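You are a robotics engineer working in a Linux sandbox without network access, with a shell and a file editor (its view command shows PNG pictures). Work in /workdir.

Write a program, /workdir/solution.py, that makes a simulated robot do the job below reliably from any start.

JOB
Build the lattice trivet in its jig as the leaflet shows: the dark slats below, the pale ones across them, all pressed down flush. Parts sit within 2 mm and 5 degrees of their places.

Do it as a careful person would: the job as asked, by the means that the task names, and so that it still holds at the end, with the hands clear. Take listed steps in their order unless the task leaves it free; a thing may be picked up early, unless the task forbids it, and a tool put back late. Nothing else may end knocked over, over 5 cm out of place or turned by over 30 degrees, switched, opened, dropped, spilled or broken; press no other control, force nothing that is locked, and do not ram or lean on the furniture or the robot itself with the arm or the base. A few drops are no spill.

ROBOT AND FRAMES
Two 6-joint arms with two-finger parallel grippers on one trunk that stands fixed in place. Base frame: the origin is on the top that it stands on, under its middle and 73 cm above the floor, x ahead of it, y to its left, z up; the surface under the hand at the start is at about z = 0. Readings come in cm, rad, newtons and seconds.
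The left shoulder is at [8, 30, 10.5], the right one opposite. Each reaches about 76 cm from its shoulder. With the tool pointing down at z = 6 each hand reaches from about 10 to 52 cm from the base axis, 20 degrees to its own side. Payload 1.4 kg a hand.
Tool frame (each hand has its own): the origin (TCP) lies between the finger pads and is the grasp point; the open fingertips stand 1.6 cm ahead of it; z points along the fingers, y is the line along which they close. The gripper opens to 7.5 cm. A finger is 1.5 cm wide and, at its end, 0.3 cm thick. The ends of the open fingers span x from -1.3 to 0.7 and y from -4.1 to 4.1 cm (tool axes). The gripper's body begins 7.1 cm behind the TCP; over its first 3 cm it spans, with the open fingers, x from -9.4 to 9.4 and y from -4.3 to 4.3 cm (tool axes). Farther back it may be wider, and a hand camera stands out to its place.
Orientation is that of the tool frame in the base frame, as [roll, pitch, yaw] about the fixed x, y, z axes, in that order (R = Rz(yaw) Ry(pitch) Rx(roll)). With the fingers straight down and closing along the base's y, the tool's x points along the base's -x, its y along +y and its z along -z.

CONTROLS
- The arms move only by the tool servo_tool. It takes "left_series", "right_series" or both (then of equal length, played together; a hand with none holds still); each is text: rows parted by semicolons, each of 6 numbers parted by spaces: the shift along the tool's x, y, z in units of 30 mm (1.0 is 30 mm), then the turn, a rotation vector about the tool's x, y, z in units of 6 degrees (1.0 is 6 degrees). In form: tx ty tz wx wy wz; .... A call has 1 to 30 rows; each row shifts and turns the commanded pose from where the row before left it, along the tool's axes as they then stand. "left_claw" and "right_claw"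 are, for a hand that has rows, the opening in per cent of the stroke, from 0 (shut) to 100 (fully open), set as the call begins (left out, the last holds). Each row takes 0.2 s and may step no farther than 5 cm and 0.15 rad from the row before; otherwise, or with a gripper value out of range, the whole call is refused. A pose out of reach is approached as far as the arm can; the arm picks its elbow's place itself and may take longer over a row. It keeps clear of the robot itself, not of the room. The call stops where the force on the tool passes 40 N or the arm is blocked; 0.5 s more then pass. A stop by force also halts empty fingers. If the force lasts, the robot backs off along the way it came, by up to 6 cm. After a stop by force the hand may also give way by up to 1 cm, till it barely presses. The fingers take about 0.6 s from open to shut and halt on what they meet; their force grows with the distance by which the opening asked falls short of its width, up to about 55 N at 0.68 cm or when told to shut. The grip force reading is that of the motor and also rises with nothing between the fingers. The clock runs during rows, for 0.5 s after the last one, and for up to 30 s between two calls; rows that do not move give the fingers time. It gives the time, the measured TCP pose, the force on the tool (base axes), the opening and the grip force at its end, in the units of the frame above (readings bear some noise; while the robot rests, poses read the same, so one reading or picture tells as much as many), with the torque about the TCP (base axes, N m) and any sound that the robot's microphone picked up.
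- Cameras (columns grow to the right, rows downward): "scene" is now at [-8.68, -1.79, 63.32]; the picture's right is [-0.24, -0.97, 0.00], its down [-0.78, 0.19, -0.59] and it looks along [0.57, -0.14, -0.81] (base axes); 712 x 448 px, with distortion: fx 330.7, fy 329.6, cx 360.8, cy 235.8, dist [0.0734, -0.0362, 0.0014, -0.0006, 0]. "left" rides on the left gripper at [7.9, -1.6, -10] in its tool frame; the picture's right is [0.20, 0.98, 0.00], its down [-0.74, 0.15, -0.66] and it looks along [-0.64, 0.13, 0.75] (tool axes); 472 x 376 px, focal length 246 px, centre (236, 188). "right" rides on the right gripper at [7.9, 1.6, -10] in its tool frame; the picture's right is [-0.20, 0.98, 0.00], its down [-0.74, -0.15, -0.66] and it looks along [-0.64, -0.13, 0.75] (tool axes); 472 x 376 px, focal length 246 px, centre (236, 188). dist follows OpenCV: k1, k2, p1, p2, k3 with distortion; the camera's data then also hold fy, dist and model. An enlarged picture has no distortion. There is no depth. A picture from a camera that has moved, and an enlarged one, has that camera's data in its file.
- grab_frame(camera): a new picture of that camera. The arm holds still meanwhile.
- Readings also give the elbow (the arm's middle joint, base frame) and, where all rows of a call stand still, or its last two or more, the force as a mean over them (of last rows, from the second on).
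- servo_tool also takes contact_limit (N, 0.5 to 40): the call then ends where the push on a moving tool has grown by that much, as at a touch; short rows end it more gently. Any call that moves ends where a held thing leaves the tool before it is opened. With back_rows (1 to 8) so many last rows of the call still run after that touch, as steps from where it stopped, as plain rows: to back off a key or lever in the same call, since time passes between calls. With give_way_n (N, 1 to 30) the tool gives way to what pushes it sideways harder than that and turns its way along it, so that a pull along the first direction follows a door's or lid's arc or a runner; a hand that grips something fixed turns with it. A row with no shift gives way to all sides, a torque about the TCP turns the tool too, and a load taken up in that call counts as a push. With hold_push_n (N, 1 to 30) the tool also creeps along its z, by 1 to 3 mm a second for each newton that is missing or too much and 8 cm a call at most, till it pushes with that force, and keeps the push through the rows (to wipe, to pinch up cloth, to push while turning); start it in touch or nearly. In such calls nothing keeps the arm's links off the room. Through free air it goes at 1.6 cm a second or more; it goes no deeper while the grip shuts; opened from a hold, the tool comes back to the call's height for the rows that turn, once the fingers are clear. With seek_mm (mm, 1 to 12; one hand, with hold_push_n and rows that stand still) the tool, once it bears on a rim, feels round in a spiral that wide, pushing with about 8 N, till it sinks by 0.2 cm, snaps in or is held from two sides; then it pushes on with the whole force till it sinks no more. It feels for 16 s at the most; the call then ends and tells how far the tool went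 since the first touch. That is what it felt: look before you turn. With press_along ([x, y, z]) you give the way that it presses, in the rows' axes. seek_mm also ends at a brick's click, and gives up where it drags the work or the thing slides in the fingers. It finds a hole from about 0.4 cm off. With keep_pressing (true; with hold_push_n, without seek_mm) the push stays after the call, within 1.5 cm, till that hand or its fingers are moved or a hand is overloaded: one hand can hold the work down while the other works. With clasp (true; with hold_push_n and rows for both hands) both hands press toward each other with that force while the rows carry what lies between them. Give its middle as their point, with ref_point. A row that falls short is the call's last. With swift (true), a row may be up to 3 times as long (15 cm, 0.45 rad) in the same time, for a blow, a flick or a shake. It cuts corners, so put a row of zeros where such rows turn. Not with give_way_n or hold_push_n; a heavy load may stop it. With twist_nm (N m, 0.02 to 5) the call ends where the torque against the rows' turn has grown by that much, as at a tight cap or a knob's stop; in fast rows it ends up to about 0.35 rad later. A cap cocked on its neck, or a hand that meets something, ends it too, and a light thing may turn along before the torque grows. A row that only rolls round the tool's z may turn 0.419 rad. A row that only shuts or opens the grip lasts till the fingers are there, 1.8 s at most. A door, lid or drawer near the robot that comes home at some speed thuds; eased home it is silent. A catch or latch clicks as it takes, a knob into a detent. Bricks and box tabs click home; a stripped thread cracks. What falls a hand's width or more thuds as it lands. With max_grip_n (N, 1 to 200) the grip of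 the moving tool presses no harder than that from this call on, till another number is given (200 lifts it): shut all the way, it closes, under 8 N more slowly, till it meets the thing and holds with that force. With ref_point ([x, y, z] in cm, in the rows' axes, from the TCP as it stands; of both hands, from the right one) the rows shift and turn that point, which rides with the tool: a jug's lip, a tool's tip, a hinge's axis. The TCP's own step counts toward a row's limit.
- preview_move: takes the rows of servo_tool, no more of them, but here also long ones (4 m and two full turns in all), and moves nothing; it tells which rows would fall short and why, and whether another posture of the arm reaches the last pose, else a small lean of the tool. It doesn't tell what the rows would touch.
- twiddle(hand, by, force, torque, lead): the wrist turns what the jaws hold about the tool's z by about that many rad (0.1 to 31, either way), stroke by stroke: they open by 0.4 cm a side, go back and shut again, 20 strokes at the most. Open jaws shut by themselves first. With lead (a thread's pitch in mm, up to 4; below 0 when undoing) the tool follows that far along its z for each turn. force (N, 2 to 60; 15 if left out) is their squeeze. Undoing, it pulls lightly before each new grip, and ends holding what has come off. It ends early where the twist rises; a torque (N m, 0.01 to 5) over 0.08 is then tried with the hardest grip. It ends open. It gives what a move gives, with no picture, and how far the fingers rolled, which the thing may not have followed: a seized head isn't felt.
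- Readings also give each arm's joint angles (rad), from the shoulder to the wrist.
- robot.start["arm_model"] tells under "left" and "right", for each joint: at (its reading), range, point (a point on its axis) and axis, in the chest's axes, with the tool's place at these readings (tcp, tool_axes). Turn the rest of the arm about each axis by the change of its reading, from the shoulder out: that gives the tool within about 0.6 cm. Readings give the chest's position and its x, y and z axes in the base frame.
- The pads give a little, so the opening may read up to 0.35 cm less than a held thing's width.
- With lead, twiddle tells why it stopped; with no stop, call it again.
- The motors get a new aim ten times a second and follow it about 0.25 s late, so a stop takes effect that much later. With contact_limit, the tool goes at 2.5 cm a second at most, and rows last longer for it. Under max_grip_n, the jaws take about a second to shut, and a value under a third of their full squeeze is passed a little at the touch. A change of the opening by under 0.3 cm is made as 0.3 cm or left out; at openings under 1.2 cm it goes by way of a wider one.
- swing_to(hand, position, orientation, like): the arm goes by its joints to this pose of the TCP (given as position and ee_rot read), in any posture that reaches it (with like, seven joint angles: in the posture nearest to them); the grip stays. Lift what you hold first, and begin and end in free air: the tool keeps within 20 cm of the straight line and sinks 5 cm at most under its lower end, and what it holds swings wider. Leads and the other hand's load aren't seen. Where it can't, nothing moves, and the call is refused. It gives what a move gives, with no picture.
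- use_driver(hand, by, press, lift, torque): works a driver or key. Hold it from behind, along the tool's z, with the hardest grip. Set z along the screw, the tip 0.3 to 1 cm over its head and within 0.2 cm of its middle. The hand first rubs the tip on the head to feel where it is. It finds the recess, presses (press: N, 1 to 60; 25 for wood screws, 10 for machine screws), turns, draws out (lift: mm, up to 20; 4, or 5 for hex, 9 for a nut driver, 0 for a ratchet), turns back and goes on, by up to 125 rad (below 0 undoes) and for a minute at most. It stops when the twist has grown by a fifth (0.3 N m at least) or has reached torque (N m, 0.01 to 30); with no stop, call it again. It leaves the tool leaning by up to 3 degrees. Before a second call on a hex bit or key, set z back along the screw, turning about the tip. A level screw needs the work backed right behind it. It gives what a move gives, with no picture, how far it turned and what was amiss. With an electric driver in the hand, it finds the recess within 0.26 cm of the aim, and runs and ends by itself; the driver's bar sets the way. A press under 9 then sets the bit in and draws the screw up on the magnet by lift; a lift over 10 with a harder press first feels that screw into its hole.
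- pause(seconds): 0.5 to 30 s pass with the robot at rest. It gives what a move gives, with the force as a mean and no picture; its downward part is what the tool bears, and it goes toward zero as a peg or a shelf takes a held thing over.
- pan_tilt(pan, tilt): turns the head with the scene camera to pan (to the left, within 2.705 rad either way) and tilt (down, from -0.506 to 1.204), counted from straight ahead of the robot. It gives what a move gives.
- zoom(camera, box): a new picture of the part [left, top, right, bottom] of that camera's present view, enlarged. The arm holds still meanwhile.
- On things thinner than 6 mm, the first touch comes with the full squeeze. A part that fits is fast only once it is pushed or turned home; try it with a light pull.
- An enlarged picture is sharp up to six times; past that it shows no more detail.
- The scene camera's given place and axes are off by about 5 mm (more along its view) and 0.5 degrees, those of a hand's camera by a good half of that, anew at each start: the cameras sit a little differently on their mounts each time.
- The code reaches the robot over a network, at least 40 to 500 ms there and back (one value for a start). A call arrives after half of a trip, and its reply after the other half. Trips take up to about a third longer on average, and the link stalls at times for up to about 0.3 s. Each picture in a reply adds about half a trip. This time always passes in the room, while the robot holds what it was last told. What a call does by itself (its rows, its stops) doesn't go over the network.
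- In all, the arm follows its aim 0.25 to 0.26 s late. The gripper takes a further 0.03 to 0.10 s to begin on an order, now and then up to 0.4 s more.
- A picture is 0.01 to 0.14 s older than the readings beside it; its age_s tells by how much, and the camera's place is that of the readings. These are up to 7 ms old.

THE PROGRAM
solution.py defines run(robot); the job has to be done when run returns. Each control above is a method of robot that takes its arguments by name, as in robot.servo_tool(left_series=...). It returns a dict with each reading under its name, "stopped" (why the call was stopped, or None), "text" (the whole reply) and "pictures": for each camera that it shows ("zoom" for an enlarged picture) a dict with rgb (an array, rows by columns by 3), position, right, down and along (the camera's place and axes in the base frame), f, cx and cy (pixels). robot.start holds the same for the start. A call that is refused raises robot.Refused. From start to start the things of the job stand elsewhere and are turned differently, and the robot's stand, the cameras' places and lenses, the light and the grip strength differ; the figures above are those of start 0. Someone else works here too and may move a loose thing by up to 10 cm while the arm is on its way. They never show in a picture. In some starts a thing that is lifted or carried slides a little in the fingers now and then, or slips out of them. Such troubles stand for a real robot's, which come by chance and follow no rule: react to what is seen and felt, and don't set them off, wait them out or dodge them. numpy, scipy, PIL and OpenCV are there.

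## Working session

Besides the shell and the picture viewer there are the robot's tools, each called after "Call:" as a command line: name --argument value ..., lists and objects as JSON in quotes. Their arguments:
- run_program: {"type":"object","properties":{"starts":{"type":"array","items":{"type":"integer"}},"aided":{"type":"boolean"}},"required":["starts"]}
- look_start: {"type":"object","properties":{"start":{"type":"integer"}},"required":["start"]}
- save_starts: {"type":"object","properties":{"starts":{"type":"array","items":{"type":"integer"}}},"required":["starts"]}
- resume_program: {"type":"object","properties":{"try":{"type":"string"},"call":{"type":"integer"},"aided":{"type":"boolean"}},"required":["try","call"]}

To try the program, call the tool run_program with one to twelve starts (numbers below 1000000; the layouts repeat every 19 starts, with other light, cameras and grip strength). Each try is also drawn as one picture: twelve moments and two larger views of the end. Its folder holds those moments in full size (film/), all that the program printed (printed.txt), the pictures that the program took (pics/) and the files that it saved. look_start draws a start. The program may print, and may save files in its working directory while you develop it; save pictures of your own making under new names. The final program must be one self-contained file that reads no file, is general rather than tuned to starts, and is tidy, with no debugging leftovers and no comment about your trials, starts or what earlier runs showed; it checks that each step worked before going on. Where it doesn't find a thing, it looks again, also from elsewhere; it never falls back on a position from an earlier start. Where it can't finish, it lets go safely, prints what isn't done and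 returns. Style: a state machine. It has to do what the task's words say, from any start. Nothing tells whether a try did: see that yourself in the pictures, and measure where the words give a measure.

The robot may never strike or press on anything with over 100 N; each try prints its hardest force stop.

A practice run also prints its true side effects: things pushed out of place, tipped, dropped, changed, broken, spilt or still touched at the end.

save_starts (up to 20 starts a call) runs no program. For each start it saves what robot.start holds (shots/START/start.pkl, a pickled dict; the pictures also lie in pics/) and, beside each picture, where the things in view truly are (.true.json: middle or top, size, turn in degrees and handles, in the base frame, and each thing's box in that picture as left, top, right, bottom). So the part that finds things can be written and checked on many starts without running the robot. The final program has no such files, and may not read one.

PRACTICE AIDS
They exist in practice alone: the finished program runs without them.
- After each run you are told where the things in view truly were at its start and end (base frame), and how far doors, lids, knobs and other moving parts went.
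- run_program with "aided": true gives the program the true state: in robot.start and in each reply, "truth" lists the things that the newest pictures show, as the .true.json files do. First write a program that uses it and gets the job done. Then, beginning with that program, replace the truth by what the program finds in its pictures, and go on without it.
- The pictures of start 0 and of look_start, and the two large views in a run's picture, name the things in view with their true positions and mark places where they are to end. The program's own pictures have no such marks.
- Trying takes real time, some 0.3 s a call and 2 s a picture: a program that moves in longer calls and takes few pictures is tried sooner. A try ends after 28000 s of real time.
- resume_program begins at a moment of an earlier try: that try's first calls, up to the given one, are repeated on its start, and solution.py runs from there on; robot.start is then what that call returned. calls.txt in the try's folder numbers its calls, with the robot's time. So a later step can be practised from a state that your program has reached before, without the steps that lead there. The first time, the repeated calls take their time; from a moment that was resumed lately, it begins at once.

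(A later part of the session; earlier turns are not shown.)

```bash
cd /workdir; cat src/60_job.py
```

```text
# --------------------------------------------------------- the state machine

PATIENCE, MOST_STEPS = 32, 400
# The head camera checks the work after each layer, and after the first pale slat, which can tip a dark one.
CHECKPOINTS = (4, 5, 9)
# Where one attempt after another aims a slat: along it toward the hand camera, and across it.
SEATING_AIMS = ((0.03, 0), (0.16, 0), (-0.12, 0), (0.03, 0.13), (0.03, -0.13), (0.35, 0), (-0.3, 0))
PATIENCE = 20  #D


class Job:
    """Each state is a method that does one step, checks it and returns the next state."""

    def __init__(self, robot):
        self.robot, self.head = robot, Head(robot)
        self.arms = [Arm(robot, 'left'), Arm(robot, 'right')]
        self.random = np.random.default_rng(0)
        self.jig, self.furniture, self.loose, self.seated = None, [], [], []
        self.arm = self.plan = None
        self.surveyed = False
        self.setbacks = self.failures = self.failures_at_grasp = 0

    def run(self):
        state = self.unfold
        for _ in range(MOST_STEPS):
            if state is None or self.setbacks >= PATIENCE:
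                break
            dbg(self, '>', state.__name__)  #D
            try:
                state = state()
            except (Trouble, self.robot.Refused, ValueError) as trouble:
                self.note_setback(trouble)
                state = self.recover
        if state is not None:
            self.give_up()
        missing = [slot.kind.name for slot in SLOTS if slot not in self.seated]
        print('Not done, still to be set: ' + ', '.join(missing) if missing else 'The trivet is built.')

    def note_setback(self, what):
        print('Setback: %s.' % what)
        dbg(self, 'TROUBLE', what)  #D
        self.note_detour()

    def note_detour(self):
        self.setbacks += 1
        self.failures += 1

    # What is known.

    def things(self, but=None):
        return without(assembly(self.seated, self.jig) + self.furniture + self.loose, but)

    def next_slots(self):
        """The empty slots of the leaflet's earliest unfinished step."""
        empty = [slot for slot in SLOTS if slot not in self.seated]
        return [slot for slot in empty if slot.step == empty[0].step]

    def unseen(self):
        """The kinds of the slats that are neither seated, nor in a hand, nor known to lie somewhere."""
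        kinds = [slot.kind for slot in SLOTS if slot not in self.seated]
        for slat in self.loose + [arm.load for arm in self.arms if arm.load]:
            if slat.shape in kinds:
                kinds.remove(slat.shape)
        return kinds

    def is_astray(self, slat):
        """Whether a slat lies on the jig or on another slat."""
        below = [Thing(JIG, self.jig)] + [s for s in without(self.loose, slat) if s.pose[2, 3] < slat.pose[2, 3] - 0.3]
        line = apply(slat.pose, np.linspace(-0.48, 0.48, 40)[:, None] * slat.shape.length * EX)
        return (ground_under(line, below) > 0).any()

    def other(self, arm):
        return without(self.arms, arm)[0]

    def jitter(self):
        """A random cost that grows with each failure in a row, so that another way gets its turn."""
        return self.random.uniform(0, min(self.failures, 4) * 0.7)

    # Small steps shared by the states.

    def park(self, arm):
        if abs(arm.aim - PARKED).max() > 0.1:
            other = self.other(arm)
            things = (self.things() if self.jig is not None else []) + other.as_things(other.joints, other.gap)
            if other.load:
                things.append(Thing(other.load.shape, other.tool @ other.load.pose))
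            arm.travel(PARKED, things)

    def take_turn(self, arm):
        self.park(self.other(arm))
        self.arm, self.surveyed = arm, False
        return arm

    def grasp(self, arm, slat):
        """Shuts the fingers on a slat that lies between them."""
        held = inv(arm.tool) @ slat.pose
        quarter = quarter_turns(-held[2, :3])
        arm.set_gap(0)
        dbg(self, 'gap', arm.gap, 'held', held[:3, 3])  #D
        if not -0.4 < arm.gap - width(quarter) < 0.15:
            raise Trouble('the fingers did not close on the %s as they should' % slat.shape.name)
        along = unit(held[:3, 0] * [1, 0, 1])
        across = EY * np.sign(held[1, 1 + quarter % 2])
        third = np.cross(along, across)
        R = np.c_[along, -third, across] if quarter % 2 else np.c_[along, across, third]
        arm.load = Thing(slat.shape, pose(held[:3, 3] * [1, 0, 1], R))
        self.failures_at_grasp = self.failures

    def regard_load(self, arm):
        """Looks how the slat sits in the hand; returns the view and the slat's pose."""
        view, kind = arm.look(), arm.load.shape
        expected = Thing(kind, arm.tool @ arm.load.pose)
        if length_in_view(kind, inv(arm.load.pose)) < LEAST_IN_VIEW:
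            return view, expected
        fit = fit_held(view, expected, arm.tool)
        dbg(self, 'held q %.2f/%d' % (fit.quality, fit.count), vd(arm.tool @ arm.load.pose, fit.pose), view=view, things=[Thing(kind, fit.pose)])  #D
        if fit.quality < GOOD_HELD:
            raise Trouble('the %s is not seen in the %s hand' % (kind.name, arm.name))
        arm.load = Thing(kind, inv(arm.tool) @ fit.pose)
        return view, Thing(kind, fit.pose)

    def regard_closely(self, arm, view, slat):
        """Refits the slat in the hand on an enlargement, which also shows a slight tilt; returns its pose."""
        close = arm.enlarge(view, view.outline(*slat).pixels)
        fit = close.refine(*slat, held_spread(slat.pose, arm.tool, 0.3, 0.03), radii=(4, 3, 2, 1.5, 1.5, 1, 1))
        dbg(self, 'close q %.2f/%d' % (fit.quality, fit.count), vd(slat.pose, fit.pose))  #D
        if fit.quality > GOOD_HELD:
            arm.load = Thing(slat.shape, inv(arm.tool) @ fit.pose)
        return Thing(slat.shape, arm.tool @ arm.load.pose)

    def regard_jig(self, view, guess, slat, reach):
        """The jig's pose as this hand's camera sees it."""
        fit = fit_jig(view, guess, reach, seated=self.seated, others=[slat] + self.loose,
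                      spread=(0.5, 0.5, 0.3, 0.01, 0.01, 0.03), keep=1)
        if reach > 1:
            fit = best_of_aliases(view, fit, self.seated, [slat] + self.loose)
        dbg(self, 'jig q %.2f/%d' % (fit.quality, fit.count), fit.pose is not None and vd(self.jig, fit.pose), view=view, things=fit.pose is not None and assembly(self.seated, fit.pose) + [slat])  #D
        if fit.quality < GOOD_JIG or np.linalg.norm(fit.pose[:3, 3] - guess[:3, 3]) > reach + 0.4:
            raise Trouble('the jig is not where it was')
        return fit.pose

    def let_go(self, arm, gap):
        """Opens the fingers without pressing, and lifts the hand off."""
        arm.follow([arm.joints], gap, rest=3)
        arm.load = None
        arm.slide_to(pose(EZ * 2.5) @ arm.tool)

    # The states.

    def unfold(self):
        for arm in self.arms:
            arm.follow([arm.raised(arm.aim, 5), PARKED])
        return self.survey

    def survey(self):
        """With both arms out of the way, finds everything anew with the head camera."""
        for arm in self.arms:
            self.park(arm)
        for pan in np.roll(Head.PANS, -(self.failures // 3)):
            view = self.head.look(float(pan))
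            fit = find_jig(view, self.seated, self.jig)
            if fit.quality > GOOD_JIG:
                break
        else:
            raise Trouble('the jig is not to be seen')
        dbg(self, 'survey jig q %.2f' % fit.quality, self.jig is not None and vd(self.jig, fit.pose))  #D
        last, self.jig = self.jig, self.head.level(view, fit.pose, self.jig)
        for arm in self.arms:
            arm.calibrated |= self.jig is last and len(arm.sightings) >= 4
        self.furniture = find_boards(view, self.jig) + find_leaflet(view, self.jig, assembly(self.seated, self.jig))
        self.loose = []
        self.inspect(view)
        self.loose += find_slats(view, self.unseen(), jig_colour(view, self.jig), self.things())
        dbg(self, 'survey', len(self.furniture), len(self.seated), [(s.shape.name, s.pose[:3, 3], attitude(s.pose)) for s in self.loose], view=view, things=self.things())  #D
        self.surveyed = True
        return self.calibrate

    def inspect(self, view):
        """Checks the slots that are being filled, and the uppermost layer that has slats in it."""
        for slot in [slot for slot in self.seated if slot.kind.look == 'pale'] + self.next_slots():
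            self.inspect_slot(view, slot)
        if all(slot.kind.look == 'dark' for slot in self.seated):
            for slot in list(self.seated):
                self.inspect_slot(view, slot)

    def inspect_slot(self, view, slot):
        """A slat that lies in its slot but does not sit flush counts as loose."""
        was_seated, self.seated = slot in self.seated, without(self.seated, slot)
        fit = fit_slot(view, slot, self.jig, assembly(self.seated, self.jig) + self.loose)
        dbg(self, 'inspect', SLOTS.index(slot), was_seated, 'q %.2f' % fit.quality, fit.pose is not None and end_offsets(slot.kind, fit.pose, self.jig @ slot.pose).ravel())  #D
        if fit.quality > GOOD_SLAT and has_slat_colour(view, slot.kind, fit.pose, jig_colour(view, self.jig)):
            if is_seated(fit, slot, self.jig, FLUSH_BY_HEAD):
                self.seated = sorted(self.seated + [slot], key=SLOTS.index)
            elif slot.kind in self.unseen():
                self.loose.append(Thing(slot.kind, fit.pose))
        if was_seated and slot not in self.seated:
            self.note_setback('a %s does not sit in its place' % slot.kind.name)

    def calibrate(self):
        """Each hand looks at the jig from several sides, to learn where its readings put it wrong.

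        The result counts once the next survey has shown that the jig stood still meanwhile.
        """
        arms = [arm for arm in self.arms if not arm.calibrated]
        for arm in arms:
            self.take_turn(arm).forget_calibration()
            for q in calibration_postures(arm, self.jig, self.things()):
                arm.travel(q, self.things(), OPEN)
                view = arm.look()
                reach, turns = (2.5, (-2, 0, 2)) if arm.sightings else (5, (-6, -3, 0, 3, 6))
                fit = fit_jig(view, self.jig, reach, np.array(turns) * DEG, self.seated, self.loose)
                if not arm.sightings:
                    fit = best_of_aliases(view, fit, self.seated, self.loose)
                dbg(self, 'calib q %.2f' % fit.quality, fit.pose is not None and vd(view.camera, self.jig @ inv(fit.pose) @ view.camera), fit.pose is not None and vd(self.jig, fit.pose))  #D
                if fit.quality < GOOD_JIG:
                    continue
                if np.linalg.norm(fit.pose[:3, 3] - self.jig[:3, 3]) > reach:
                    arm.forget_calibration()
                    break
                arm.reference = jig_colour(view, fit.pose)
                arm.calibrate(self.jig @ inv(fit.pose) @ view.camera)
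            if len(arm.sightings) < 4:
                arm.forget_calibration()
                raise Trouble('the %s hand does not see the jig where it was' % arm.name)
        return self.survey if arms else self.choose

    def choose(self):
        """Decides which slat is taken next, by which hand and how."""
        for arm in self.arms:
            if arm.load:
                self.take_turn(arm)
                return self.deliver
        slots = self.next_slots()
        if not self.surveyed and len(self.seated) in CHECKPOINTS:
            return self.survey
        if not slots:
            return None
        astray = sorted(filter(self.is_astray, self.loose), key=lambda slat: slat.pose[2, 3])
        slats = astray[-1:] or [slat for slat in self.loose if slat.shape is slots[0].kind]
        if not slats:
            return self.search if self.surveyed else self.survey
        picks = self.picks(slats)
        upright = [pick for pick in picks if attitude(pick.slat.pose) == 0]
        fixed = assembly(self.seated, self.jig) + self.furniture
        self.plan = (cheapest(upright, lambda pick: best_seat(
            pick.arm, pick.grip, [s for s in slots if s.kind is pick.slat.shape], self.jig, fixed)[0])
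            or cheapest(upright, lambda pick: 0) or self.pick_for_handover(picks) or cheapest(picks, lambda pick: 0))
        if self.plan:
            dbg(self, 'plan', self.plan.arm.name, self.plan.slat.shape.name, 'att', attitude(self.plan.slat.pose), 'cost %.1f' % self.plan.cost, 'grip', self.plan.grip[:3, 3], self.plan.grip[:3, 2], self.plan.opening)  #D
            return self.pick
        self.plan = slats
        return self.make_room

    def make_room(self):
        """No hand can grip these slats as they lie: plans to take a neighbour away, or to push one into the open."""
        slats = self.plan
        points = np.vstack([apply(slat.pose, slat_points(slat.shape)) for slat in slats])
        neighbours = [slat for slat in self.loose
                      if box_distance(apply(inv(slat.pose), points), slat.shape.boxes).min() < 1.5]
        self.plan = cheapest(self.picks(neighbours), lambda pick: 0)
        if self.plan:
            return self.pick
        for slat in slats:
            self.plan = plan_push(self.arms, slat, self.things(slat))
            if self.plan:
                return self.push
        raise Trouble('no hand can get at the %s' % slats[0].shape.name)

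    def picks(self, slats):
        return [pick._replace(cost=pick.cost + self.jitter())
                for slat in slats for arm in self.arms for pick in pick_ups(arm, slat, self.things(slat))]

    def receiving_grips(self, taker, kind):
        slots = [slot for slot in self.next_slots() if slot.kind is kind]
        direct = slots and seating_grips(taker, slots, self.jig, assembly(self.seated, self.jig) + self.furniture)
        return direct + [(cost + 6, grip) for cost, grip in grips(kind, 0, (1.2,))]

    def pick_for_handover(self, picks):
        """The best of the picks that leaves the other hand room to take the slat over."""
        options = {}
        for pick in sorted(picks, key=lambda p: p.cost + 0.5 * abs(abs(p.grip[0, 3]) - 5))[:12]:
            taker, kind = self.other(pick.arm), pick.slat.shape
            if taker not in options:
                options[taker] = self.receiving_grips(taker, kind)
            if plan_handover(pick.arm, Thing(kind, inv(pick.grip)), taker, options[taker], self.things(), self.random):
                return pick
        return None

    def search(self):
        """Looks with the hand cameras for a slat that the head camera does not show."""
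        kind = self.next_slots()[0].kind
        for arm in self.arms:
            for q in search_postures(self.take_turn(arm), self.things()):
                arm.travel(q, self.things(), OPEN)
                self.loose += find_slats(arm.look(), self.unseen(), arm.reference, self.things())
                if any(slat.shape is kind for slat in self.loose):
                    return self.choose
        self.setbacks += 5
        raise Trouble('a %s is nowhere to be seen' % kind.name)

    def regard_lying(self, arm, slat, expected, tolerance):
        """The pose of a lying slat as this hand's camera sees it, less a slight roll that the pads will undo."""
        view = arm.look()
        fit = fit_lying(view, Thing(slat.shape, expected), self.things(slat))
        dbg(self, 'lying q %.2f/%d' % (fit.quality, fit.count), fit.pose is not None and vd(expected, fit.pose), view=view, things=[Thing(slat.shape, fit.pose)])  #D
        if fit.quality < GOOD_HELD or (abs(end_offsets(slat.shape, fit.pose, expected)) > tolerance).any():
            raise Trouble('the %s is not where it was' % slat.shape.name)
        return fit.pose @ turn('x', to_vector(inv(fit.pose) @ expected)[3])

    def reach_for(self, arm, slat, grip, opening, height):
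        """Brings the hand to this height over its grip on a lying slat, and returns the slat's pose."""
        lookout = arm.raised(arm.joints_for(slat.pose @ grip), STAND_OFF)
        gap = OPEN if arm.clearance(lookout, self.things(), OPEN) > 1 else opening
        self.take_turn(arm).travel(lookout, self.things(), gap)
        seen = self.regard_lying(arm, slat, slat.pose, 1.5)
        above = pose(EZ * height) @ seen @ grip
        arm.slide_to(above, opening)
        if not (arm.settle(above, [EZ * TIP], 0.12) or arm.settle(above, [EZ * TIP], 0.4, rounds=0)):
            raise Trouble('the %s hand does not get over the %s' % (arm.name, slat.shape.name))
        self.regard_lying(arm, slat, seen, (1.2, 0.7, 0.7))
        return seen

    def pick(self):
        _, arm, slat, grip, opening = self.plan
        seen = self.reach_for(arm, slat, grip, opening, 1.8)
        goal = seen @ grip
        arm.slide_to(goal)
        if abs(arm.tool[2, 3] - goal[2, 3]) > 0.15:
            arm.settle(goal, [EZ * TIP], 0.04, rounds=1)
        dbg(self, 'at grasp', arm.tool[:3, 3] - goal[:3, 3], vd(goal, arm.tool))  #D
        if arm.tool[2, 3] > goal[2, 3] + 0.4:
            raise Trouble('the fingers did not get down beside the %s' % slat.shape.name)
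        self.grasp(arm, Thing(slat.shape, seen))
        self.loose = without(self.loose, slat)
        arm.slide_to(pose(EZ * 3) @ goal)
        self.regard_load(arm)
        return self.deliver

    def deliver(self):
        """Decides what becomes of the slat in the hand."""
        arm = self.arm
        slots = [slot for slot in self.next_slots() if slot.kind is arm.load.shape]
        if not slots or any(map(self.is_astray, self.loose)) or self.failures > self.failures_at_grasp + 1:
            return self.lay_down
        if arm.quarter:
            return self.hand_over
        cost, *self.plan = best_seat(arm, inv(arm.load.pose), slots, self.jig, self.things(), least=0.05)
        return self.seat if cost < np.inf else self.lay_down

    def hand_over(self):
        """Turns a slat upright by passing it to the other hand, which takes it from its upper side."""
        giver, taker, things = self.arm, self.other(self.arm), self.things()
        kind = giver.load.shape
        plan = plan_handover(giver, giver.load, taker, self.receiving_grips(taker, kind), things, self.random)
        if not plan:
            self.note_setback('the %s cannot be handed over' % kind.name)
            return self.lay_down
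        giver.travel(giver.joints_for(plan.place @ inv(giver.load.pose)), things)
        before = giver.load.pose
        _, slat = self.regard_load(giver)
        if abs(to_vector(inv(giver.load.pose) @ before) * [1, 1, 1, 5, 5, 5]).max() > 0.7:
            return self.hand_over
        in_the_way = giver.as_things(giver.joints, giver.gap)
        lookout = taker.joints_for(slat.pose @ plan.grip @ pose(-EZ * STAND_OFF))
        taker.travel(lookout, things + in_the_way + [slat], OPEN)
        view = taker.look()
        guesses = [slat.pose] + view.search(kind, [slat.pose], view.across_view(1.8, 0.15), in_the_way, keep=5)
        fit = best_fit(view.refine(kind, T, [0.6, 0.6, 0.4, 0.02, 0.02, 0.03], in_the_way) for T in guesses)
        dbg(self, 'offered q %.2f/%d' % (fit.quality, fit.count), fit.pose is not None and vd(slat.pose, fit.pose), view=view, things=[Thing(kind, fit.pose), Thing(kind, slat.pose)][:1] + in_the_way)  #D
        if fit.quality < GOOD_HELD:
            raise Trouble('the %s hand does not see the %s held out to it' % (taker.name, kind.name))
        goal = fit.pose @ plan.grip
        taker.slide_to(goal @ pose(-EZ * 2), RECEIVE)
        taker.slide_to(goal)
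        taker.settle(goal, [EZ * TIP], 0.1, rounds=2)
        dbg(self, 'at take', vd(goal, taker.tool))  #D
        self.grasp(taker, Thing(kind, fit.pose))
        gap, giver.load, self.arm = giver.gap + 1.6, None, taker
        giver.set_gap(gap)
        giver.slide_to(giver.tool @ pose(-EZ * STAND_OFF))
        self.park(giver)
        self.regard_load(taker)
        return self.deliver

    def seat(self):
        """Lines the slat up over its slot by the hand camera and presses it down; tries again if it sticks."""
        arm, (slot, place) = self.arm, self.plan
        halts = [HIGH + 0.4] * (slot.kind.look == 'pale') + [slot.catch + 0.35]
        ends = np.outer([-0.5, 0.5], EX * slot.kind.length)

        def tool_for(height, aside=(0, 0)):
            return jig @ place @ pose([*aside, height]) @ inv(arm.load.pose)

        def line_up(T, tolerance, rounds):
            return arm.settle(T, apply(arm.load.pose, ends), tolerance, rounds)

        def look(reach, closely=False):
            view, slat = self.regard_load(arm)
            if closely:
                slat = self.regard_closely(arm, view, slat)
            seen = self.regard_jig(view, jig, slat, reach)
            dbg(self, '   ERR', end_offsets(slot.kind, slat.pose, seen @ place).ravel(), 'lead', (arm.aim - arm.joints) / DEG, 'F', arm.force)  #D
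            return seen, end_offsets(slot.kind, slat.pose, seen @ place)

        jig = self.jig
        arm.travel(arm.raised(arm.joints_for(tool_for(halts[0])), 4.5 - halts[0]), self.things())
        jig, _ = look(1.5)
        for along, across in SEATING_AIMS:
            if stance_cost(arm, self.jig @ place @ inv(arm.load.pose), self.things(), THICK, least=0.02) == np.inf:
                break
            arm.slide_to(tool_for(halts[0]))
            line_up(tool_for(halts[0]), 0.15, 1)
            jig, _ = look(0.8, closely=True)
            aside = along * np.sign(arm.load.pose[0, 0]), across
            stations = [tool_for(height, aside) for height in halts]
            if all(line_up(T, 0.07, 8) or line_up(T, 0.12, 3) for T in stations):
                dbg(self, '   settled', end_offsets(slot.kind, arm.tool @ arm.load.pose, jig @ place).ravel())  #D
                arm.slide_to(tool_for(slot.catch - 0.55, aside), step=0.2)
                dbg(self, '   plunged', end_offsets(slot.kind, arm.tool @ arm.load.pose, jig @ place).ravel(), arm.force)  #D
                for force in (4, 9):
                    arm.press(force)
                    dbg(self, '   pressed', end_offsets(slot.kind, arm.tool @ arm.load.pose, jig @ place).ravel(), arm.force)  #D
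                jig, offsets = look(0.8)
                arm.follow([arm.joints])
                if offsets[:, 2].mean() < 0.76 * slot.catch and abs(offsets[:, :2]).max() < 0.5:
                    self.let_go(arm, RELEASE)
                    self.plan = slot, jig
                    return self.verify
            arm.slide_to(pose(EZ * (tool_for(halts[0] + 1)[2, 3] - arm.tool[2, 3])) @ arm.tool)
        self.note_setback('the %s does not go into its slot' % slot.kind.name)
        return self.lay_down

    def verify(self):
        """Looks whether the slat stayed in its place when the hand let go."""
        arm, (slot, jig) = self.arm, self.plan
        arm.follow([arm.raised(arm.aim, 3)], OPEN, rest=3)
        view = arm.look()
        jig = self.regard_jig(view, jig, Thing(slot.kind, jig @ slot.pose), 0.8)
        fit = fit_slot(view, slot, jig, assembly(self.seated, jig))
        dbg(self, 'verify', SLOTS.index(slot), 'q %.2f' % fit.quality, fit.pose is not None and end_offsets(slot.kind, fit.pose, jig @ slot.pose).ravel(), view=view, things=[Thing(slot.kind, fit.pose)])  #D
        if fit.quality < GOOD_SLAT:
            raise Trouble('the %s is not seen in its slot' % slot.kind.name)
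        if is_seated(fit, slot, jig, FLUSH_BY_HAND):
            self.seated.append(slot)
            self.failures = 0
        else:
            self.note_setback('the %s does not sit flush' % slot.kind.name)
            self.loose.append(Thing(slot.kind, self.jig @ inv(jig) @ fit.pose))
        return self.choose

    def lay_down(self):
        """Puts the slat on free ground, where a hand that can seat it can take it up."""
        arm, things = self.arm, self.things()
        kind, quarter = arm.load.shape, arm.quarter
        slots = [slot for slot in self.next_slots() if slot.kind is kind]
        next_grips = [(cost + self.jitter(), taker, grip) for taker in self.arms if slots and not quarter
                      for cost, grip in seating_grips(taker, slots, self.jig, things)[:10]]
        plan = (plan_lay(arm, inv(arm.load.pose), things, next_grips) or plan_lay(arm, inv(arm.load.pose), things)
                or plan_lay(arm, plain_grip(arm), things))
        if not plan:
            raise Trouble('there is no room to put the %s down' % kind.name)
        place, grip = plan
        dbg(self, 'lay at', place[:3, 3], heading(place) / DEG)  #D
        arm.travel(arm.raised(arm.joints_for(place @ grip), 3), things)
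        with contextlib.suppress(Trouble):
            self.regard_load(arm)
        if laying_cost(arm, place @ inv(arm.load.pose), things) < np.inf:
            grip = inv(arm.load.pose)
        arm.slide_to(pose(-EZ * 0.4) @ place @ grip, step=0.5)
        self.let_go(arm, width(quarter) + 1.5)
        self.loose.append(Thing(kind, place))
        self.note_detour()
        return self.choose if self.failures < 3 else self.survey

    def push(self):
        """Pushes a slat that lies too close to something into the open."""
        arm, slat, touch, shift = self.plan
        dbg(self, 'push', arm.name, shift, touch[:3, 3])  #D
        start = self.reach_for(arm, slat, touch, 0, 2.2) @ touch
        arm.slide_to(start, step=0.5)
        dbg(self, 'at push', arm.tool[:3, 3] - start[:3, 3], arm.force)  #D
        arm.slide_to(pose(shift + unit(shift) * RUN_UP) @ start, step=0.4)
        dbg(self, 'pushed', arm.tool[:3, 3] - start[:3, 3], arm.force)  #D
        arm.slide_to(pose(EZ * 3 - unit(shift) * 0.5) @ arm.tool)
        self.loose = without(self.loose, slat) + [Thing(slat.shape, pose(shift) @ slat.pose)]
        self.note_detour()
        return self.survey

    def recover(self):
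        """Feels what the hands still hold and draws them back from where they stand."""
        reply = self.robot.pause(seconds=1)
        for arm in self.arms:
            arm.take(reply)
            if arm.load and not -0.4 < arm.gap - width(arm.quarter) < 0.15:
                arm.load = None
        for arm in sorted(self.arms, key=lambda a: bool(a.load)):
            if abs(arm.aim - PARKED).max() > 0.1:
                if not arm.load:
                    arm.follow([arm.joints], min(arm.gap + 1.2, OPEN), rest=3)
                    arm.follow([arm.joints_for(arm.tool @ pose(-EZ * back)) for back in (1, 2, 3)])
                elif arm.tool[2, 3] < 10:
                    arm.follow([arm.raised(arm.joints, height) for height in (1, 2, 3)])
        return self.survey

    def give_up(self):
        """Puts down what the hands hold and moves them clear, as far as that can be done."""
        with contextlib.suppress(Trouble, self.robot.Refused):
            self.recover()
        for arm in sorted(self.arms, key=lambda a: bool(a.load)):
            with contextlib.suppress(Trouble, self.robot.Refused):
                if arm.load:
                    self.take_turn(arm)
                    self.lay_down()
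                self.park(arm)


def run(robot):
    robot = Rec(robot)  #D
    try:  #D
        Job(robot).run()  #D
    finally:  #D
        robot.save()  #D
    return  #D
    Job(robot).run()
```

```bash
cd /workdir; cat src/40_arm.py src/90_rec.py; cat tmp/off.py tmp/insp.py
```

```text
# ------------------------------------------------------------------- the arms

LIMITS = np.array([[-2.58, -1.536, 0.035, -1.536, 0.035, -2.059], [3.02, 2.06, 3.05, 1.536, 3.107, 2.059]])
PARKED = np.array([-1.7, 0.15, 1.45, 1.4, np.pi / 2, 0])
DOWN = pose(R=np.diag([-1.0, 1, -1]))
OPEN, TIP = 7.5, 1.6
MOST_LEAD = 2 * DEG
STIFFNESS = np.array([8000, 8000, 8000, 1000, 1000, 1000])  # N cm per rad
UPPER_ARM, FOREARM, WRIST, HAND = 26.4, np.array([-6, 0, 24.5]), 7.4, np.array([4.4, 0, 16.62])

# Sections of a finger: z in the tool frame, its ends along x and its thickness.
FINGER = np.array([(1.6, -0.55, 0.62, 0.27), (1.1, -0.95, 0.64, 0.33), (0.6, -1.35, 0.65, 0.42), (0, -1.85, 0.65, 0.52),
                   (-1.15, -2.8, 0.66, 0.72), (-2.3, -3.9, 0.7, 1.2), (-4.6, -6.8, 1.0, 2.2), (-6.5, -9.4, 1.5, 2.9)])


def make_fingertips():
    """The outline of the open fingers as the hand camera sees it."""
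    edges = []
    for side in (-1, 1):
        a, b, c, d, e, f = np.array([(0.55, 0, 1.6), (-0.53, 0, 1.62), (-2.57, 0, -0.93), (0.64, 0.27, 1.42),
                                     (0.66, 0.72, -1.15), (0.69, 2.15, -4.63)]) * [1, side, 1] + EY * side * OPEN / 2
        edges += [(a, b, -side * EY, EZ, 0), (b, c, -side * EY, unit(EZ - EX), 0),
                  (d, e, EX, side * EY, 0), (e, f, EX, side * EY, 0)]
    return Shape('finger', edges, [[(-9, -4, -30), (0, 4, -20)]], spacing=0.15)


FINGERTIPS = make_fingertips()
TRUNK = [[(-6, -6, 0), (6, 6, 60)], [(0, 24, 0), (12, 36, 16)], [(0, -36, 0), (12, -24, 16)],
         [(1, 19, 0), (11, 41, 0.6)], [(1, -41, 0), (11, -19, 0.6)]]
FIXTURES = [Thing(Shape('robot', [], TRUNK), pose())]


def finger_points(gap, side):
    return np.array([(x, side * (gap / 2 + y), z) for z, low, high, thick in FINGER
                     for x in np.linspace(low, high, 2 + int(min(high - low, 4) / 0.9)) for y in (0, thick)])


def hand_points(gap):
    body = list(itertools.product(np.linspace(-9.4, 9.4, 7), (-4.3, 0, 4.3), (-7.1, -11.5)))
    return np.vstack([finger_points(gap, -1), finger_points(gap, 1), body])


def hand_shape(gap):
    boxes = [[(-9.4, -4.3, -11.5), (9.9, 4.3, -6.5)], [(-9, -4.3, -21), (0, 4.3, -11.5)]]
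    for front, (back, low, high, thick) in zip(FINGER[:, 0], FINGER[1:]):
        boxes += [[(low, y, back), (high, y + thick, front)] for y in (-gap / 2 - thick, gap / 2)]
    return Shape('robot', [], boxes)


def slat_points(kind):
    along = np.linspace(-kind.length / 2, kind.length / 2, int(kind.length) + 1)
    return np.array(list(itertools.product(along, (-THICK / 2, THICK / 2), (-HIGH / 2, HIGH / 2))))


def distance_from(things, points, radii=0.0):
    """How far the points (or balls) keep from the things and the table."""
    nearest = (points[:, 2] - radii).min()
    for thing in things:
        local, boxes = apply(inv(thing.pose), points), thing.shape.boxes
        rough = box_distance(local, np.array([[boxes[:, 0].min(0), boxes[:, 1].max(0)]])) - radii
        close = rough < min(nearest, 3)
        if close.any():
            nearest = min(nearest, (box_distance(local[close], boxes) - (radii + 0 * rough)[close]).min())
    return min(nearest, 3)


class Trouble(Exception):
    """A step did not work as planned."""


class Arm:
    """One arm: its readings, the model that turns them into true poses, and its moves."""

    ERROR_SPREAD = np.array([0.035] * 6 + [0.01] * 3 + [0.8, 0.8, 0.15, 0.002, 0.002] + [0.05] * 3 + [0.004] * 3)

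    def __init__(self, robot, name):
        self.robot, self.name, self.side = robot, name, 1 if name == 'left' else -1
        along = unit(np.array([-0.643, 0.134 * self.side, 0.754]))
        right = unit(np.cross(along, EZ))
        self.fingertip_mount = pose([7.89, -1.655 * self.side, -9.885], np.c_[right, np.cross(along, right), along])
        self.load = self.reference = None
        self.forget_calibration()
        self.take(robot.start)
        self.aim = self.joints

    # Kinematics as the motors see them.

    def links(self, q):
        """The elbow, the two wrist joints and the tool's pose."""
        R = rot('z', -self.side * q[0])
        elbow = [6, 30 * self.side, 10.5] + R @ (2 * EX + rot('y', q[1]) @ EZ * UPPER_ARM)
        pitch = elbow + R @ rot('y', q[1] + q[2]) @ FOREARM
        R = R @ rot('y', q[1] + q[2] + q[3])
        wrist = pitch + R @ EZ * WRIST
        R = R @ rot('x', self.side * (np.pi / 2 - q[4])) @ rot('z', -self.side * q[5])
        return elbow, pitch, wrist, pose(wrist + R @ HAND, R)

    def nominal(self, q):
        return self.links(q)[-1]

    def solve(self, T):
        w = T[:3, 3] - T[:3, :3] @ HAND - [6, 30 * self.side, 10.5]
        azimuth = np.arctan2(w[1], w[0])
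        R = rot('z', -azimuth) @ T[:3, :3]
        pitch = np.arctan2(R[0, 2], R[2, 2]) % (2 * np.pi)
        out, up = np.hypot(*w[:2]) - 2 - WRIST * np.sin(pitch), w[2] - WRIST * np.cos(pitch)
        forearm = np.linalg.norm(FOREARM)
        cosine = (out ** 2 + up ** 2 - UPPER_ARM ** 2 - forearm ** 2) / (2 * UPPER_ARM * forearm)
        bend = np.arccos(np.clip(cosine, -1, 1))
        shoulder = np.arctan2(out, up) - np.arctan2(forearm * np.sin(bend), UPPER_ARM + forearm * np.cos(bend))
        elbow = bend - np.arctan2(FOREARM[0], FOREARM[2])
        return np.array([-self.side * azimuth, shoulder, elbow, pitch - shoulder - elbow,
                         np.pi / 2 + self.side * np.arcsin(R[1, 2]), -self.side * np.arctan2(R[1, 0], R[1, 1])])

    # The true pose: joint offsets, sag, the base's place and the camera's mount are estimated.

    def bends(self, q, errors):
        fore = np.sin(q[1] + q[2] - 0.24)
        return errors[:6] + np.r_[0, errors[6:9] * [np.sin(q[1]) + 0.7 * fore, fore, np.sin(q[1:4].sum())], 0, 0]

    def tool_at(self, q, errors=None):
        errors = self.errors if errors is None else errors
        return from_vector(np.r_[errors[9:14], 0]) @ self.nominal(q + self.bends(q, errors))

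    def mount(self, errors=None):
        return from_vector((self.errors if errors is None else errors)[14:]) @ self.fingertip_mount

    def joints_for(self, T):
        q = self.solve(inv(from_vector(np.r_[self.errors[9:14], 0])) @ T)
        return q - self.bends(q - self.bends(q, self.errors), self.errors)

    def margins(self, q):
        """How far the posture keeps from the ends of the joints' travel and from a stretched elbow."""
        return np.concatenate([q - LIMITS[0], LIMITS[1] - q, [(q[2] - 0.5) / 3, (2.7 - q[2]) / 3]])

    def margin(self, q):
        return self.margins(q).min()

    @property
    def tool(self):
        return self.tool_at(self.joints)

    @property
    def quarter(self):
        """The attitude that the slat in the hand has when the tool points down."""
        return quarter_turns(-self.load.pose[2, :3])

    def forget_calibration(self):
        self.errors, self.sightings, self.calibrated = np.zeros(len(self.ERROR_SPREAD)), [], False

    def calibrate(self, camera):
        """Refits the model to all true camera poses seen so far, the present one included."""
        self.sightings.append((self.joints, camera))

        def misfit(errors):
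            gaps = [to_vector(inv(self.tool_at(q, errors)) @ seen @ inv(self.mount(errors)))
                    for q, seen in self.sightings]
            return np.r_[np.ravel(gaps / np.array([0.06, 0.06, 0.06, 0.003, 0.003, 0.005])), errors / self.ERROR_SPREAD]

        self.errors = least_squares(misfit, self.errors, x_scale=self.ERROR_SPREAD).x

    # The hand camera.

    def look(self):
        """A picture from the hand camera, with the hand itself left out of all fits."""
        picture = self.robot.grab_frame(camera=self.name)['pictures'][self.name]
        if not self.sightings:
            view = View(picture, self.fingertip_mount)
            guesses = view.search(FINGERTIPS, [pose()], view.across_view(1.4, 0.08))
            fit = best_fit(view.refine(FINGERTIPS, T, [0.4] * 3 + [0.004] * 3, prior=pose()) for T in guesses)
            if fit.quality > 0.5:
                self.fingertip_mount = inv(fit.pose) @ self.fingertip_mount
        view = View(picture, self.tool @ self.mount())
        for side in (-1, 1):
            points = finger_points(self.gap, side)
            for part in (points[:, 2] > -1.2, points[:, 2] < -1.1):
                view.hide(apply(self.tool, points[part]))
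        view.hidden[285:] = 1
        return view

    def enlarge(self, view, pixels):
        """An enlargement of the part of the present view that holds these pixels."""
        box = np.clip([pixels.min(0) - 25, pixels.max(0) + 25], 0, view.hidden.shape[::-1]).astype(int)
        close = View(self.robot.zoom(camera=self.name, box=box.ravel().tolist())['pictures']['zoom'], view.camera)
        scale = close.focal / view.focal
        warp = np.c_[np.eye(2) * scale, close.centre - scale * view.centre]
        close.hidden = cv2.warpAffine(view.hidden, warp, close.hidden.shape[::-1], flags=cv2.INTER_NEAREST)
        return close

    # Keeping clear.

    def clearance(self, q, things, gap, load=None):
        """How far the arm, with the fingers so far open and a slat in them, keeps from the things."""
        T = self.tool_at(q)
        elbow, pitch, wrist, _ = self.links(q)
        balls = np.vstack([np.linspace(elbow, pitch, 5), wrist, apply(T, [-4.4, 0, -13])])
        points = hand_points(gap)
        if load:
            points = np.vstack([points, apply(load.pose, slat_points(load.shape))])
        things = things + FIXTURES
        return min(distance_from(things, apply(T, points)), distance_from(things, balls, 4.5))

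    def as_things(self, q, gap):
        """The arm in this posture as something that the other arm has to keep clear of."""
        elbow, pitch, wrist, _ = self.links(q)
        forearm = Shape('robot', [], [(point - 4, point + 4) for point in [*np.linspace(elbow, pitch, 5), wrist]])
        return [Thing(hand_shape(gap), self.tool_at(q)), Thing(forearm, pose())]

    def raised(self, q, height):
        """The posture that much higher; the tool leans outward and draws back where the arm needs it."""
        T = pose(EZ * height) @ self.tool_at(q)
        out = rot('z', -self.side * q[0])
        lean = back = 0
        for _ in range(60):
            R = out @ rot('y', -lean) @ out.T @ T[:3, :3]
            higher = self.joints_for(pose(T[:3, 3] - back * out[:, 0], R))
            if higher[3] > LIMITS[1, 3] - 0.03:
                lean += 1.5 * DEG
            elif higher[2] < min(q[2], 0.6) - 0.05:
                back += 0.2
            else:
                break
        return higher

    def between(self, a, b, pace=1.0):
        """Postures along the straight way through joint space, about a row apart."""
        d = to_vector(inv(self.nominal(a)) @ self.nominal(b))
        count = max(np.linalg.norm(d[:3]) / 2.8, np.linalg.norm(d[3:]) / 0.1, abs(b - a).max() / 0.08) / pace
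        return list(np.linspace(a, b, int(count) + 2)[1:])

    def is_free(self, path, things, gap, need):
        return all(self.margin(q) > -0.015 and self.clearance(q, things, gap, self.load) > need for q in path)

    def exits(self, q, things, gap):
        """Free ways from a posture into the open: upward, or back along the tool, and on to the folded arm."""
        need = min(self.clearance(q, things, gap, self.load) - 0.3, 1.0)
        heights = np.arange(1.5, 17, 1.5)
        ways = [[q]]
        for chain in ((self.raised(q, h) for h in heights),
                      (self.joints_for(self.tool_at(q) @ pose(-EZ * h)) for h in heights)):
            chain = list(itertools.takewhile(lambda p: self.is_free([p], things, gap, need), chain))
            ways += [[q] + chain[:n] for n in sorted({2, 3, 5, 7, len(chain)}) if 0 < n <= len(chain)]
        for way in ways[::-1]:
            fold = self.between(way[-1], np.r_[q[0], PARKED[1:5], q[5]])
            if self.is_free(fold, things, gap, need):
                return ways + [way + fold]
        return ways

    def route(self, goal, things, gap):
        """A free way to the goal: straight if it can be, else out, across and in."""
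        pairs = list(itertools.product(self.exits(self.aim, things, gap), self.exits(goal, things, gap)))
        pairs.sort(key=lambda pair: len(pair[0]) + len(pair[1]))
        for need in (2.4, 1.0, 0.4):
            for out, back in pairs:
                across = self.between(out[-1], back[-1])
                if self.is_free([out[-1]] + across[::-1], things, gap, need):
                    return out[1:] + across + back[-2::-1]
        raise Trouble('no free way for the %s arm' % self.name)

    # Moving.

    def take(self, reply):
        read = lambda key: reply['%s_%s' % (self.name, key)]
        self.joints = self.solve(pose(read('position'), Rotation.from_euler('xyz', read('ee_rot')).as_matrix()))
        self.gap, self.angles = read('finger_gap'), list(read('joint angles'))
        self.force = np.array(read('wrist_force'))  #D

    def send(self, path, gap=None):
        """One call that runs through the postures, one a row. Returns why it was stopped, if it was."""
        poses = [self.nominal(q) for q in [self.aim] + path]
        rows = [to_vector(inv(a) @ b) / np.repeat([3, 6 * DEG], 3) for a, b in zip(poses, poses[1:])]
        options = {self.name + '_series': '; '.join(' '.join('%.5f' % v for v in row) for row in rows)}
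        if gap is not None:
            options[self.name + '_claw'] = float(np.clip(gap / OPEN * 100, 0, 100))
        reply = self.robot.servo_tool(**options)
        self.take(reply)
        stopped = reply['stopped'] or next((key for key in reply if 'out of reach' in key), None)
        self.aim = path[-1]
        if stopped:
            self.reset_aim()
        return stopped

    def reset_aim(self):
        """After a stop the commanded pose is not known: this commands the pose in which the arm stands."""
        self.aim, T = self.joints, self.nominal(self.joints)
        with contextlib.suppress(self.robot.Refused):
            self.take(self.robot.swing_to(hand=self.name, position=T[:3, 3].tolist(), like=self.angles,
                                          orientation=Rotation.from_matrix(T[:3, :3]).as_euler('xyz').tolist()))

    def follow(self, path, gap=None, rest=1):
        """Runs through the postures and rests for some rows. Raises Trouble if the arm was stopped on the way."""
        steps = [self.aim]
        for q in path:
            steps += self.between(steps[-1], np.clip(q, LIMITS[0] + 0.004, LIMITS[1] - 0.004), pace=1.15)
        steps = steps[1:] + steps[-1:] * rest
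        for first in range(0, len(steps), 30):
            stopped = self.send(steps[first:first + 30], gap)
            if stopped:
                raise Trouble('the %s arm was stopped (%s)' % (self.name, stopped))

    def set_gap(self, gap):
        self.follow([], gap, rest=4)

    def travel(self, goal, things, gap=None):
        self.follow(self.route(goal, things, self.gap if gap is None else gap), gap, rest=2)

    def slide_to(self, T, gap=None, step=0.8):
        """Moves the tool along a straight line, keeping the lead that the command has over the readings."""
        lead = np.clip(self.aim - self.joints, -MOST_LEAD / 2, MOST_LEAD / 2)
        start = self.tool
        d = to_vector(inv(start) @ T)
        count = int(max(np.linalg.norm(d[:3]), np.linalg.norm(d[3:]) * 20) / step) + 1
        path = [self.joints_for(start @ from_vector(d * k / count)) + lead for k in range(1, count + 1)]
        self.follow(path, gap, rest=2)

    def settle(self, T, points, tolerance, rounds=4):
        """Corrects for friction till these points of the tool stand over their places at T; tells if they do."""
        goal = self.joints_for(T)
        for left in range(rounds, -1, -1):
            miss = apply(self.tool, points) - apply(T, points)
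            if np.linalg.norm(miss * [1, 1, 0.25], axis=1).max() < tolerance:
                return True
            if left:
                self.follow([goal + np.clip(self.aim - self.joints, -MOST_LEAD, MOST_LEAD)])
        return False

    def lead_for(self, q, force):
        """By how much the command has to lead the soft joints, for the fingertips to push with this force."""
        tips = np.array([apply(self.nominal(q + step), EZ * TIP) for step in np.eye(7, 6, -1) * 1e-3])
        return (tips[1:] - tips[0]) / 1e-3 @ force / STIFFNESS

    def press(self, force):
        """Presses straight down where the hand stands; a command that merely lies deeper would also push sideways."""
        self.follow([self.joints + self.lead_for(self.joints, -EZ * force)], rest=2)

import pickle, time
np.set_printoptions(precision=2,suppress=True,linewidth=250)
class Rec:
    def __init__(s,robot): s.r=robot;s.log=[('start',{},robot.start)];s.Refused=robot.Refused;s.start=robot.start;s.n=0;s.notes=[];s.out=open('debug.txt','w');s.t0=time.time()
    def __getattr__(s,n):
        def f(**k):
            r=getattr(s.r,n)(**k); s.n+=1; s.log.append((n,k,r))
            if r.get('stopped') or any('reach' in x or 'sound' in x or 'hear' in x for x in r): print(s.n,'REPLY',[l for l in r['text'].split('\n') if not l.startswith(('left_','right_','chest','head'))],file=s.out)
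            return r
        return f
    def save(s): pickle.dump(s.log,open('log.pkl','wb'));pickle.dump(s.notes,open('notes.pkl','wb'));s.out.close()
def vd(A,B):
    d=to_vector(inv(A)@B); d[3:]/=DEG; return d
NAMES={JIG:'JIG',BOARD:'BOARD',LEAFLET:'LEAFLET',LONG_DARK:'LONG_DARK',SHORT_DARK:'SHORT_DARK',LONG_PALE:'LONG_PALE',SHORT_PALE:'SHORT_PALE'}
def dbg(job,*a,view=None,things=None):
    R=job.robot
    if a[0]=='>': a=a+('t %.0f cpu %.0f'%(time.time()-R.t0,time.process_time()),)
    print(R.n,*[str(x).replace('array','') for x in a],file=R.out,flush=True)
    if view is not None:
        things=[t for t in things or [] if t.pose is not None]
        R.notes.append(dict(n=R.n,tag=a[0],camera=view.camera,hidden=np.packbits(view.hidden),things=[(NAMES.get(t.shape),t.pose) for t in things],jig=job.jig,seated=[SLOTS.index(s) for s in job.seated],
            loose=[(NAMES[t.shape],t.pose) for t in job.loose],furniture=[(NAMES[t.shape],t.pose) for t in job.furniture],tools=[x.tool for x in job.arms],loads=[x.load and x.load.pose for x in job.arms]))
exec(open('/workdir/tmp/dev.py').read())
def dbg(*a,**k): pass
class FakeRobot:
    class Refused(Exception): pass
    def __init__(s,start): s.start=start
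def job_at(run,n):
    L,NN=notes(run);N=[N for N in NN if N['n']<=n][-1]
    j=Job(FakeRobot(L[0][2]));j.jig=N['jig'];j.seated=[SLOTS[i] for i in N['seated']];j.loose=T_(N['loose']);j.furniture=T_(N['furniture']);j.surveyed=True
    for a in j.arms: a.aim=a.joints=PARKED.copy()
    return j,L,NN
exec(open('/workdir/tmp/off.py').read())
import json,os
from multiprocessing import Pool
def pic(f):
    d=json.load(open(f[:-4]+'.json'));d['rgb']=cv2.imread(f)[...,::-1].copy();return d
def surveys(d):
    num=lambda f:int(os.path.basename(f).split('_')[0]);fs=sorted(glob.glob(d+'/pics/*_zoom.png'),key=num);G=[]
    for f in fs:
        n=num(f)
        if G and n==G[-1][-1][0]+1: G[-1].append((n,f))
        else: G.append([(n,f)])
    return [[f for n,f in g] for g in G if len(g)>2]
def hview(fs,corr=None):
    t=[pic(f) for f in fs];return stitch(t,camera_pose(t[0])@(pose() if corr is None else corr))
CAP=[]
sf=simplest_fit
def simplest_fit(*g): CAP[:]=g; return sf(*g)
if __name__=='__main__':
    d='/workdir/runs/024_start103';S=surveys(d);h=Head(None);jig=None
    for k,fs in enumerate(S):
        seated=[[],[],[],SLOTS[:4],SLOTS,SLOTS][k]
        v=hview(fs,h.correction);f=find_jig(v,seated,jig);jig=h.level(v,f.pose,jig)
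        print(k,'%.2f'%f.quality,jig[:3,3])
        if k>=4:
            for s in SLOTS[4:]:
                f=fit_slot(v,s,jig,assembly(without(list(SLOTS),s),jig))
                print('  ',SLOTS.index(s),is_seated(f,s,jig))
                for g in CAP:
                    for f in g: print('       %.2f/%d'%f[1:],end_offsets(s.kind,f.pose,jig@s.pose).ravel())
```

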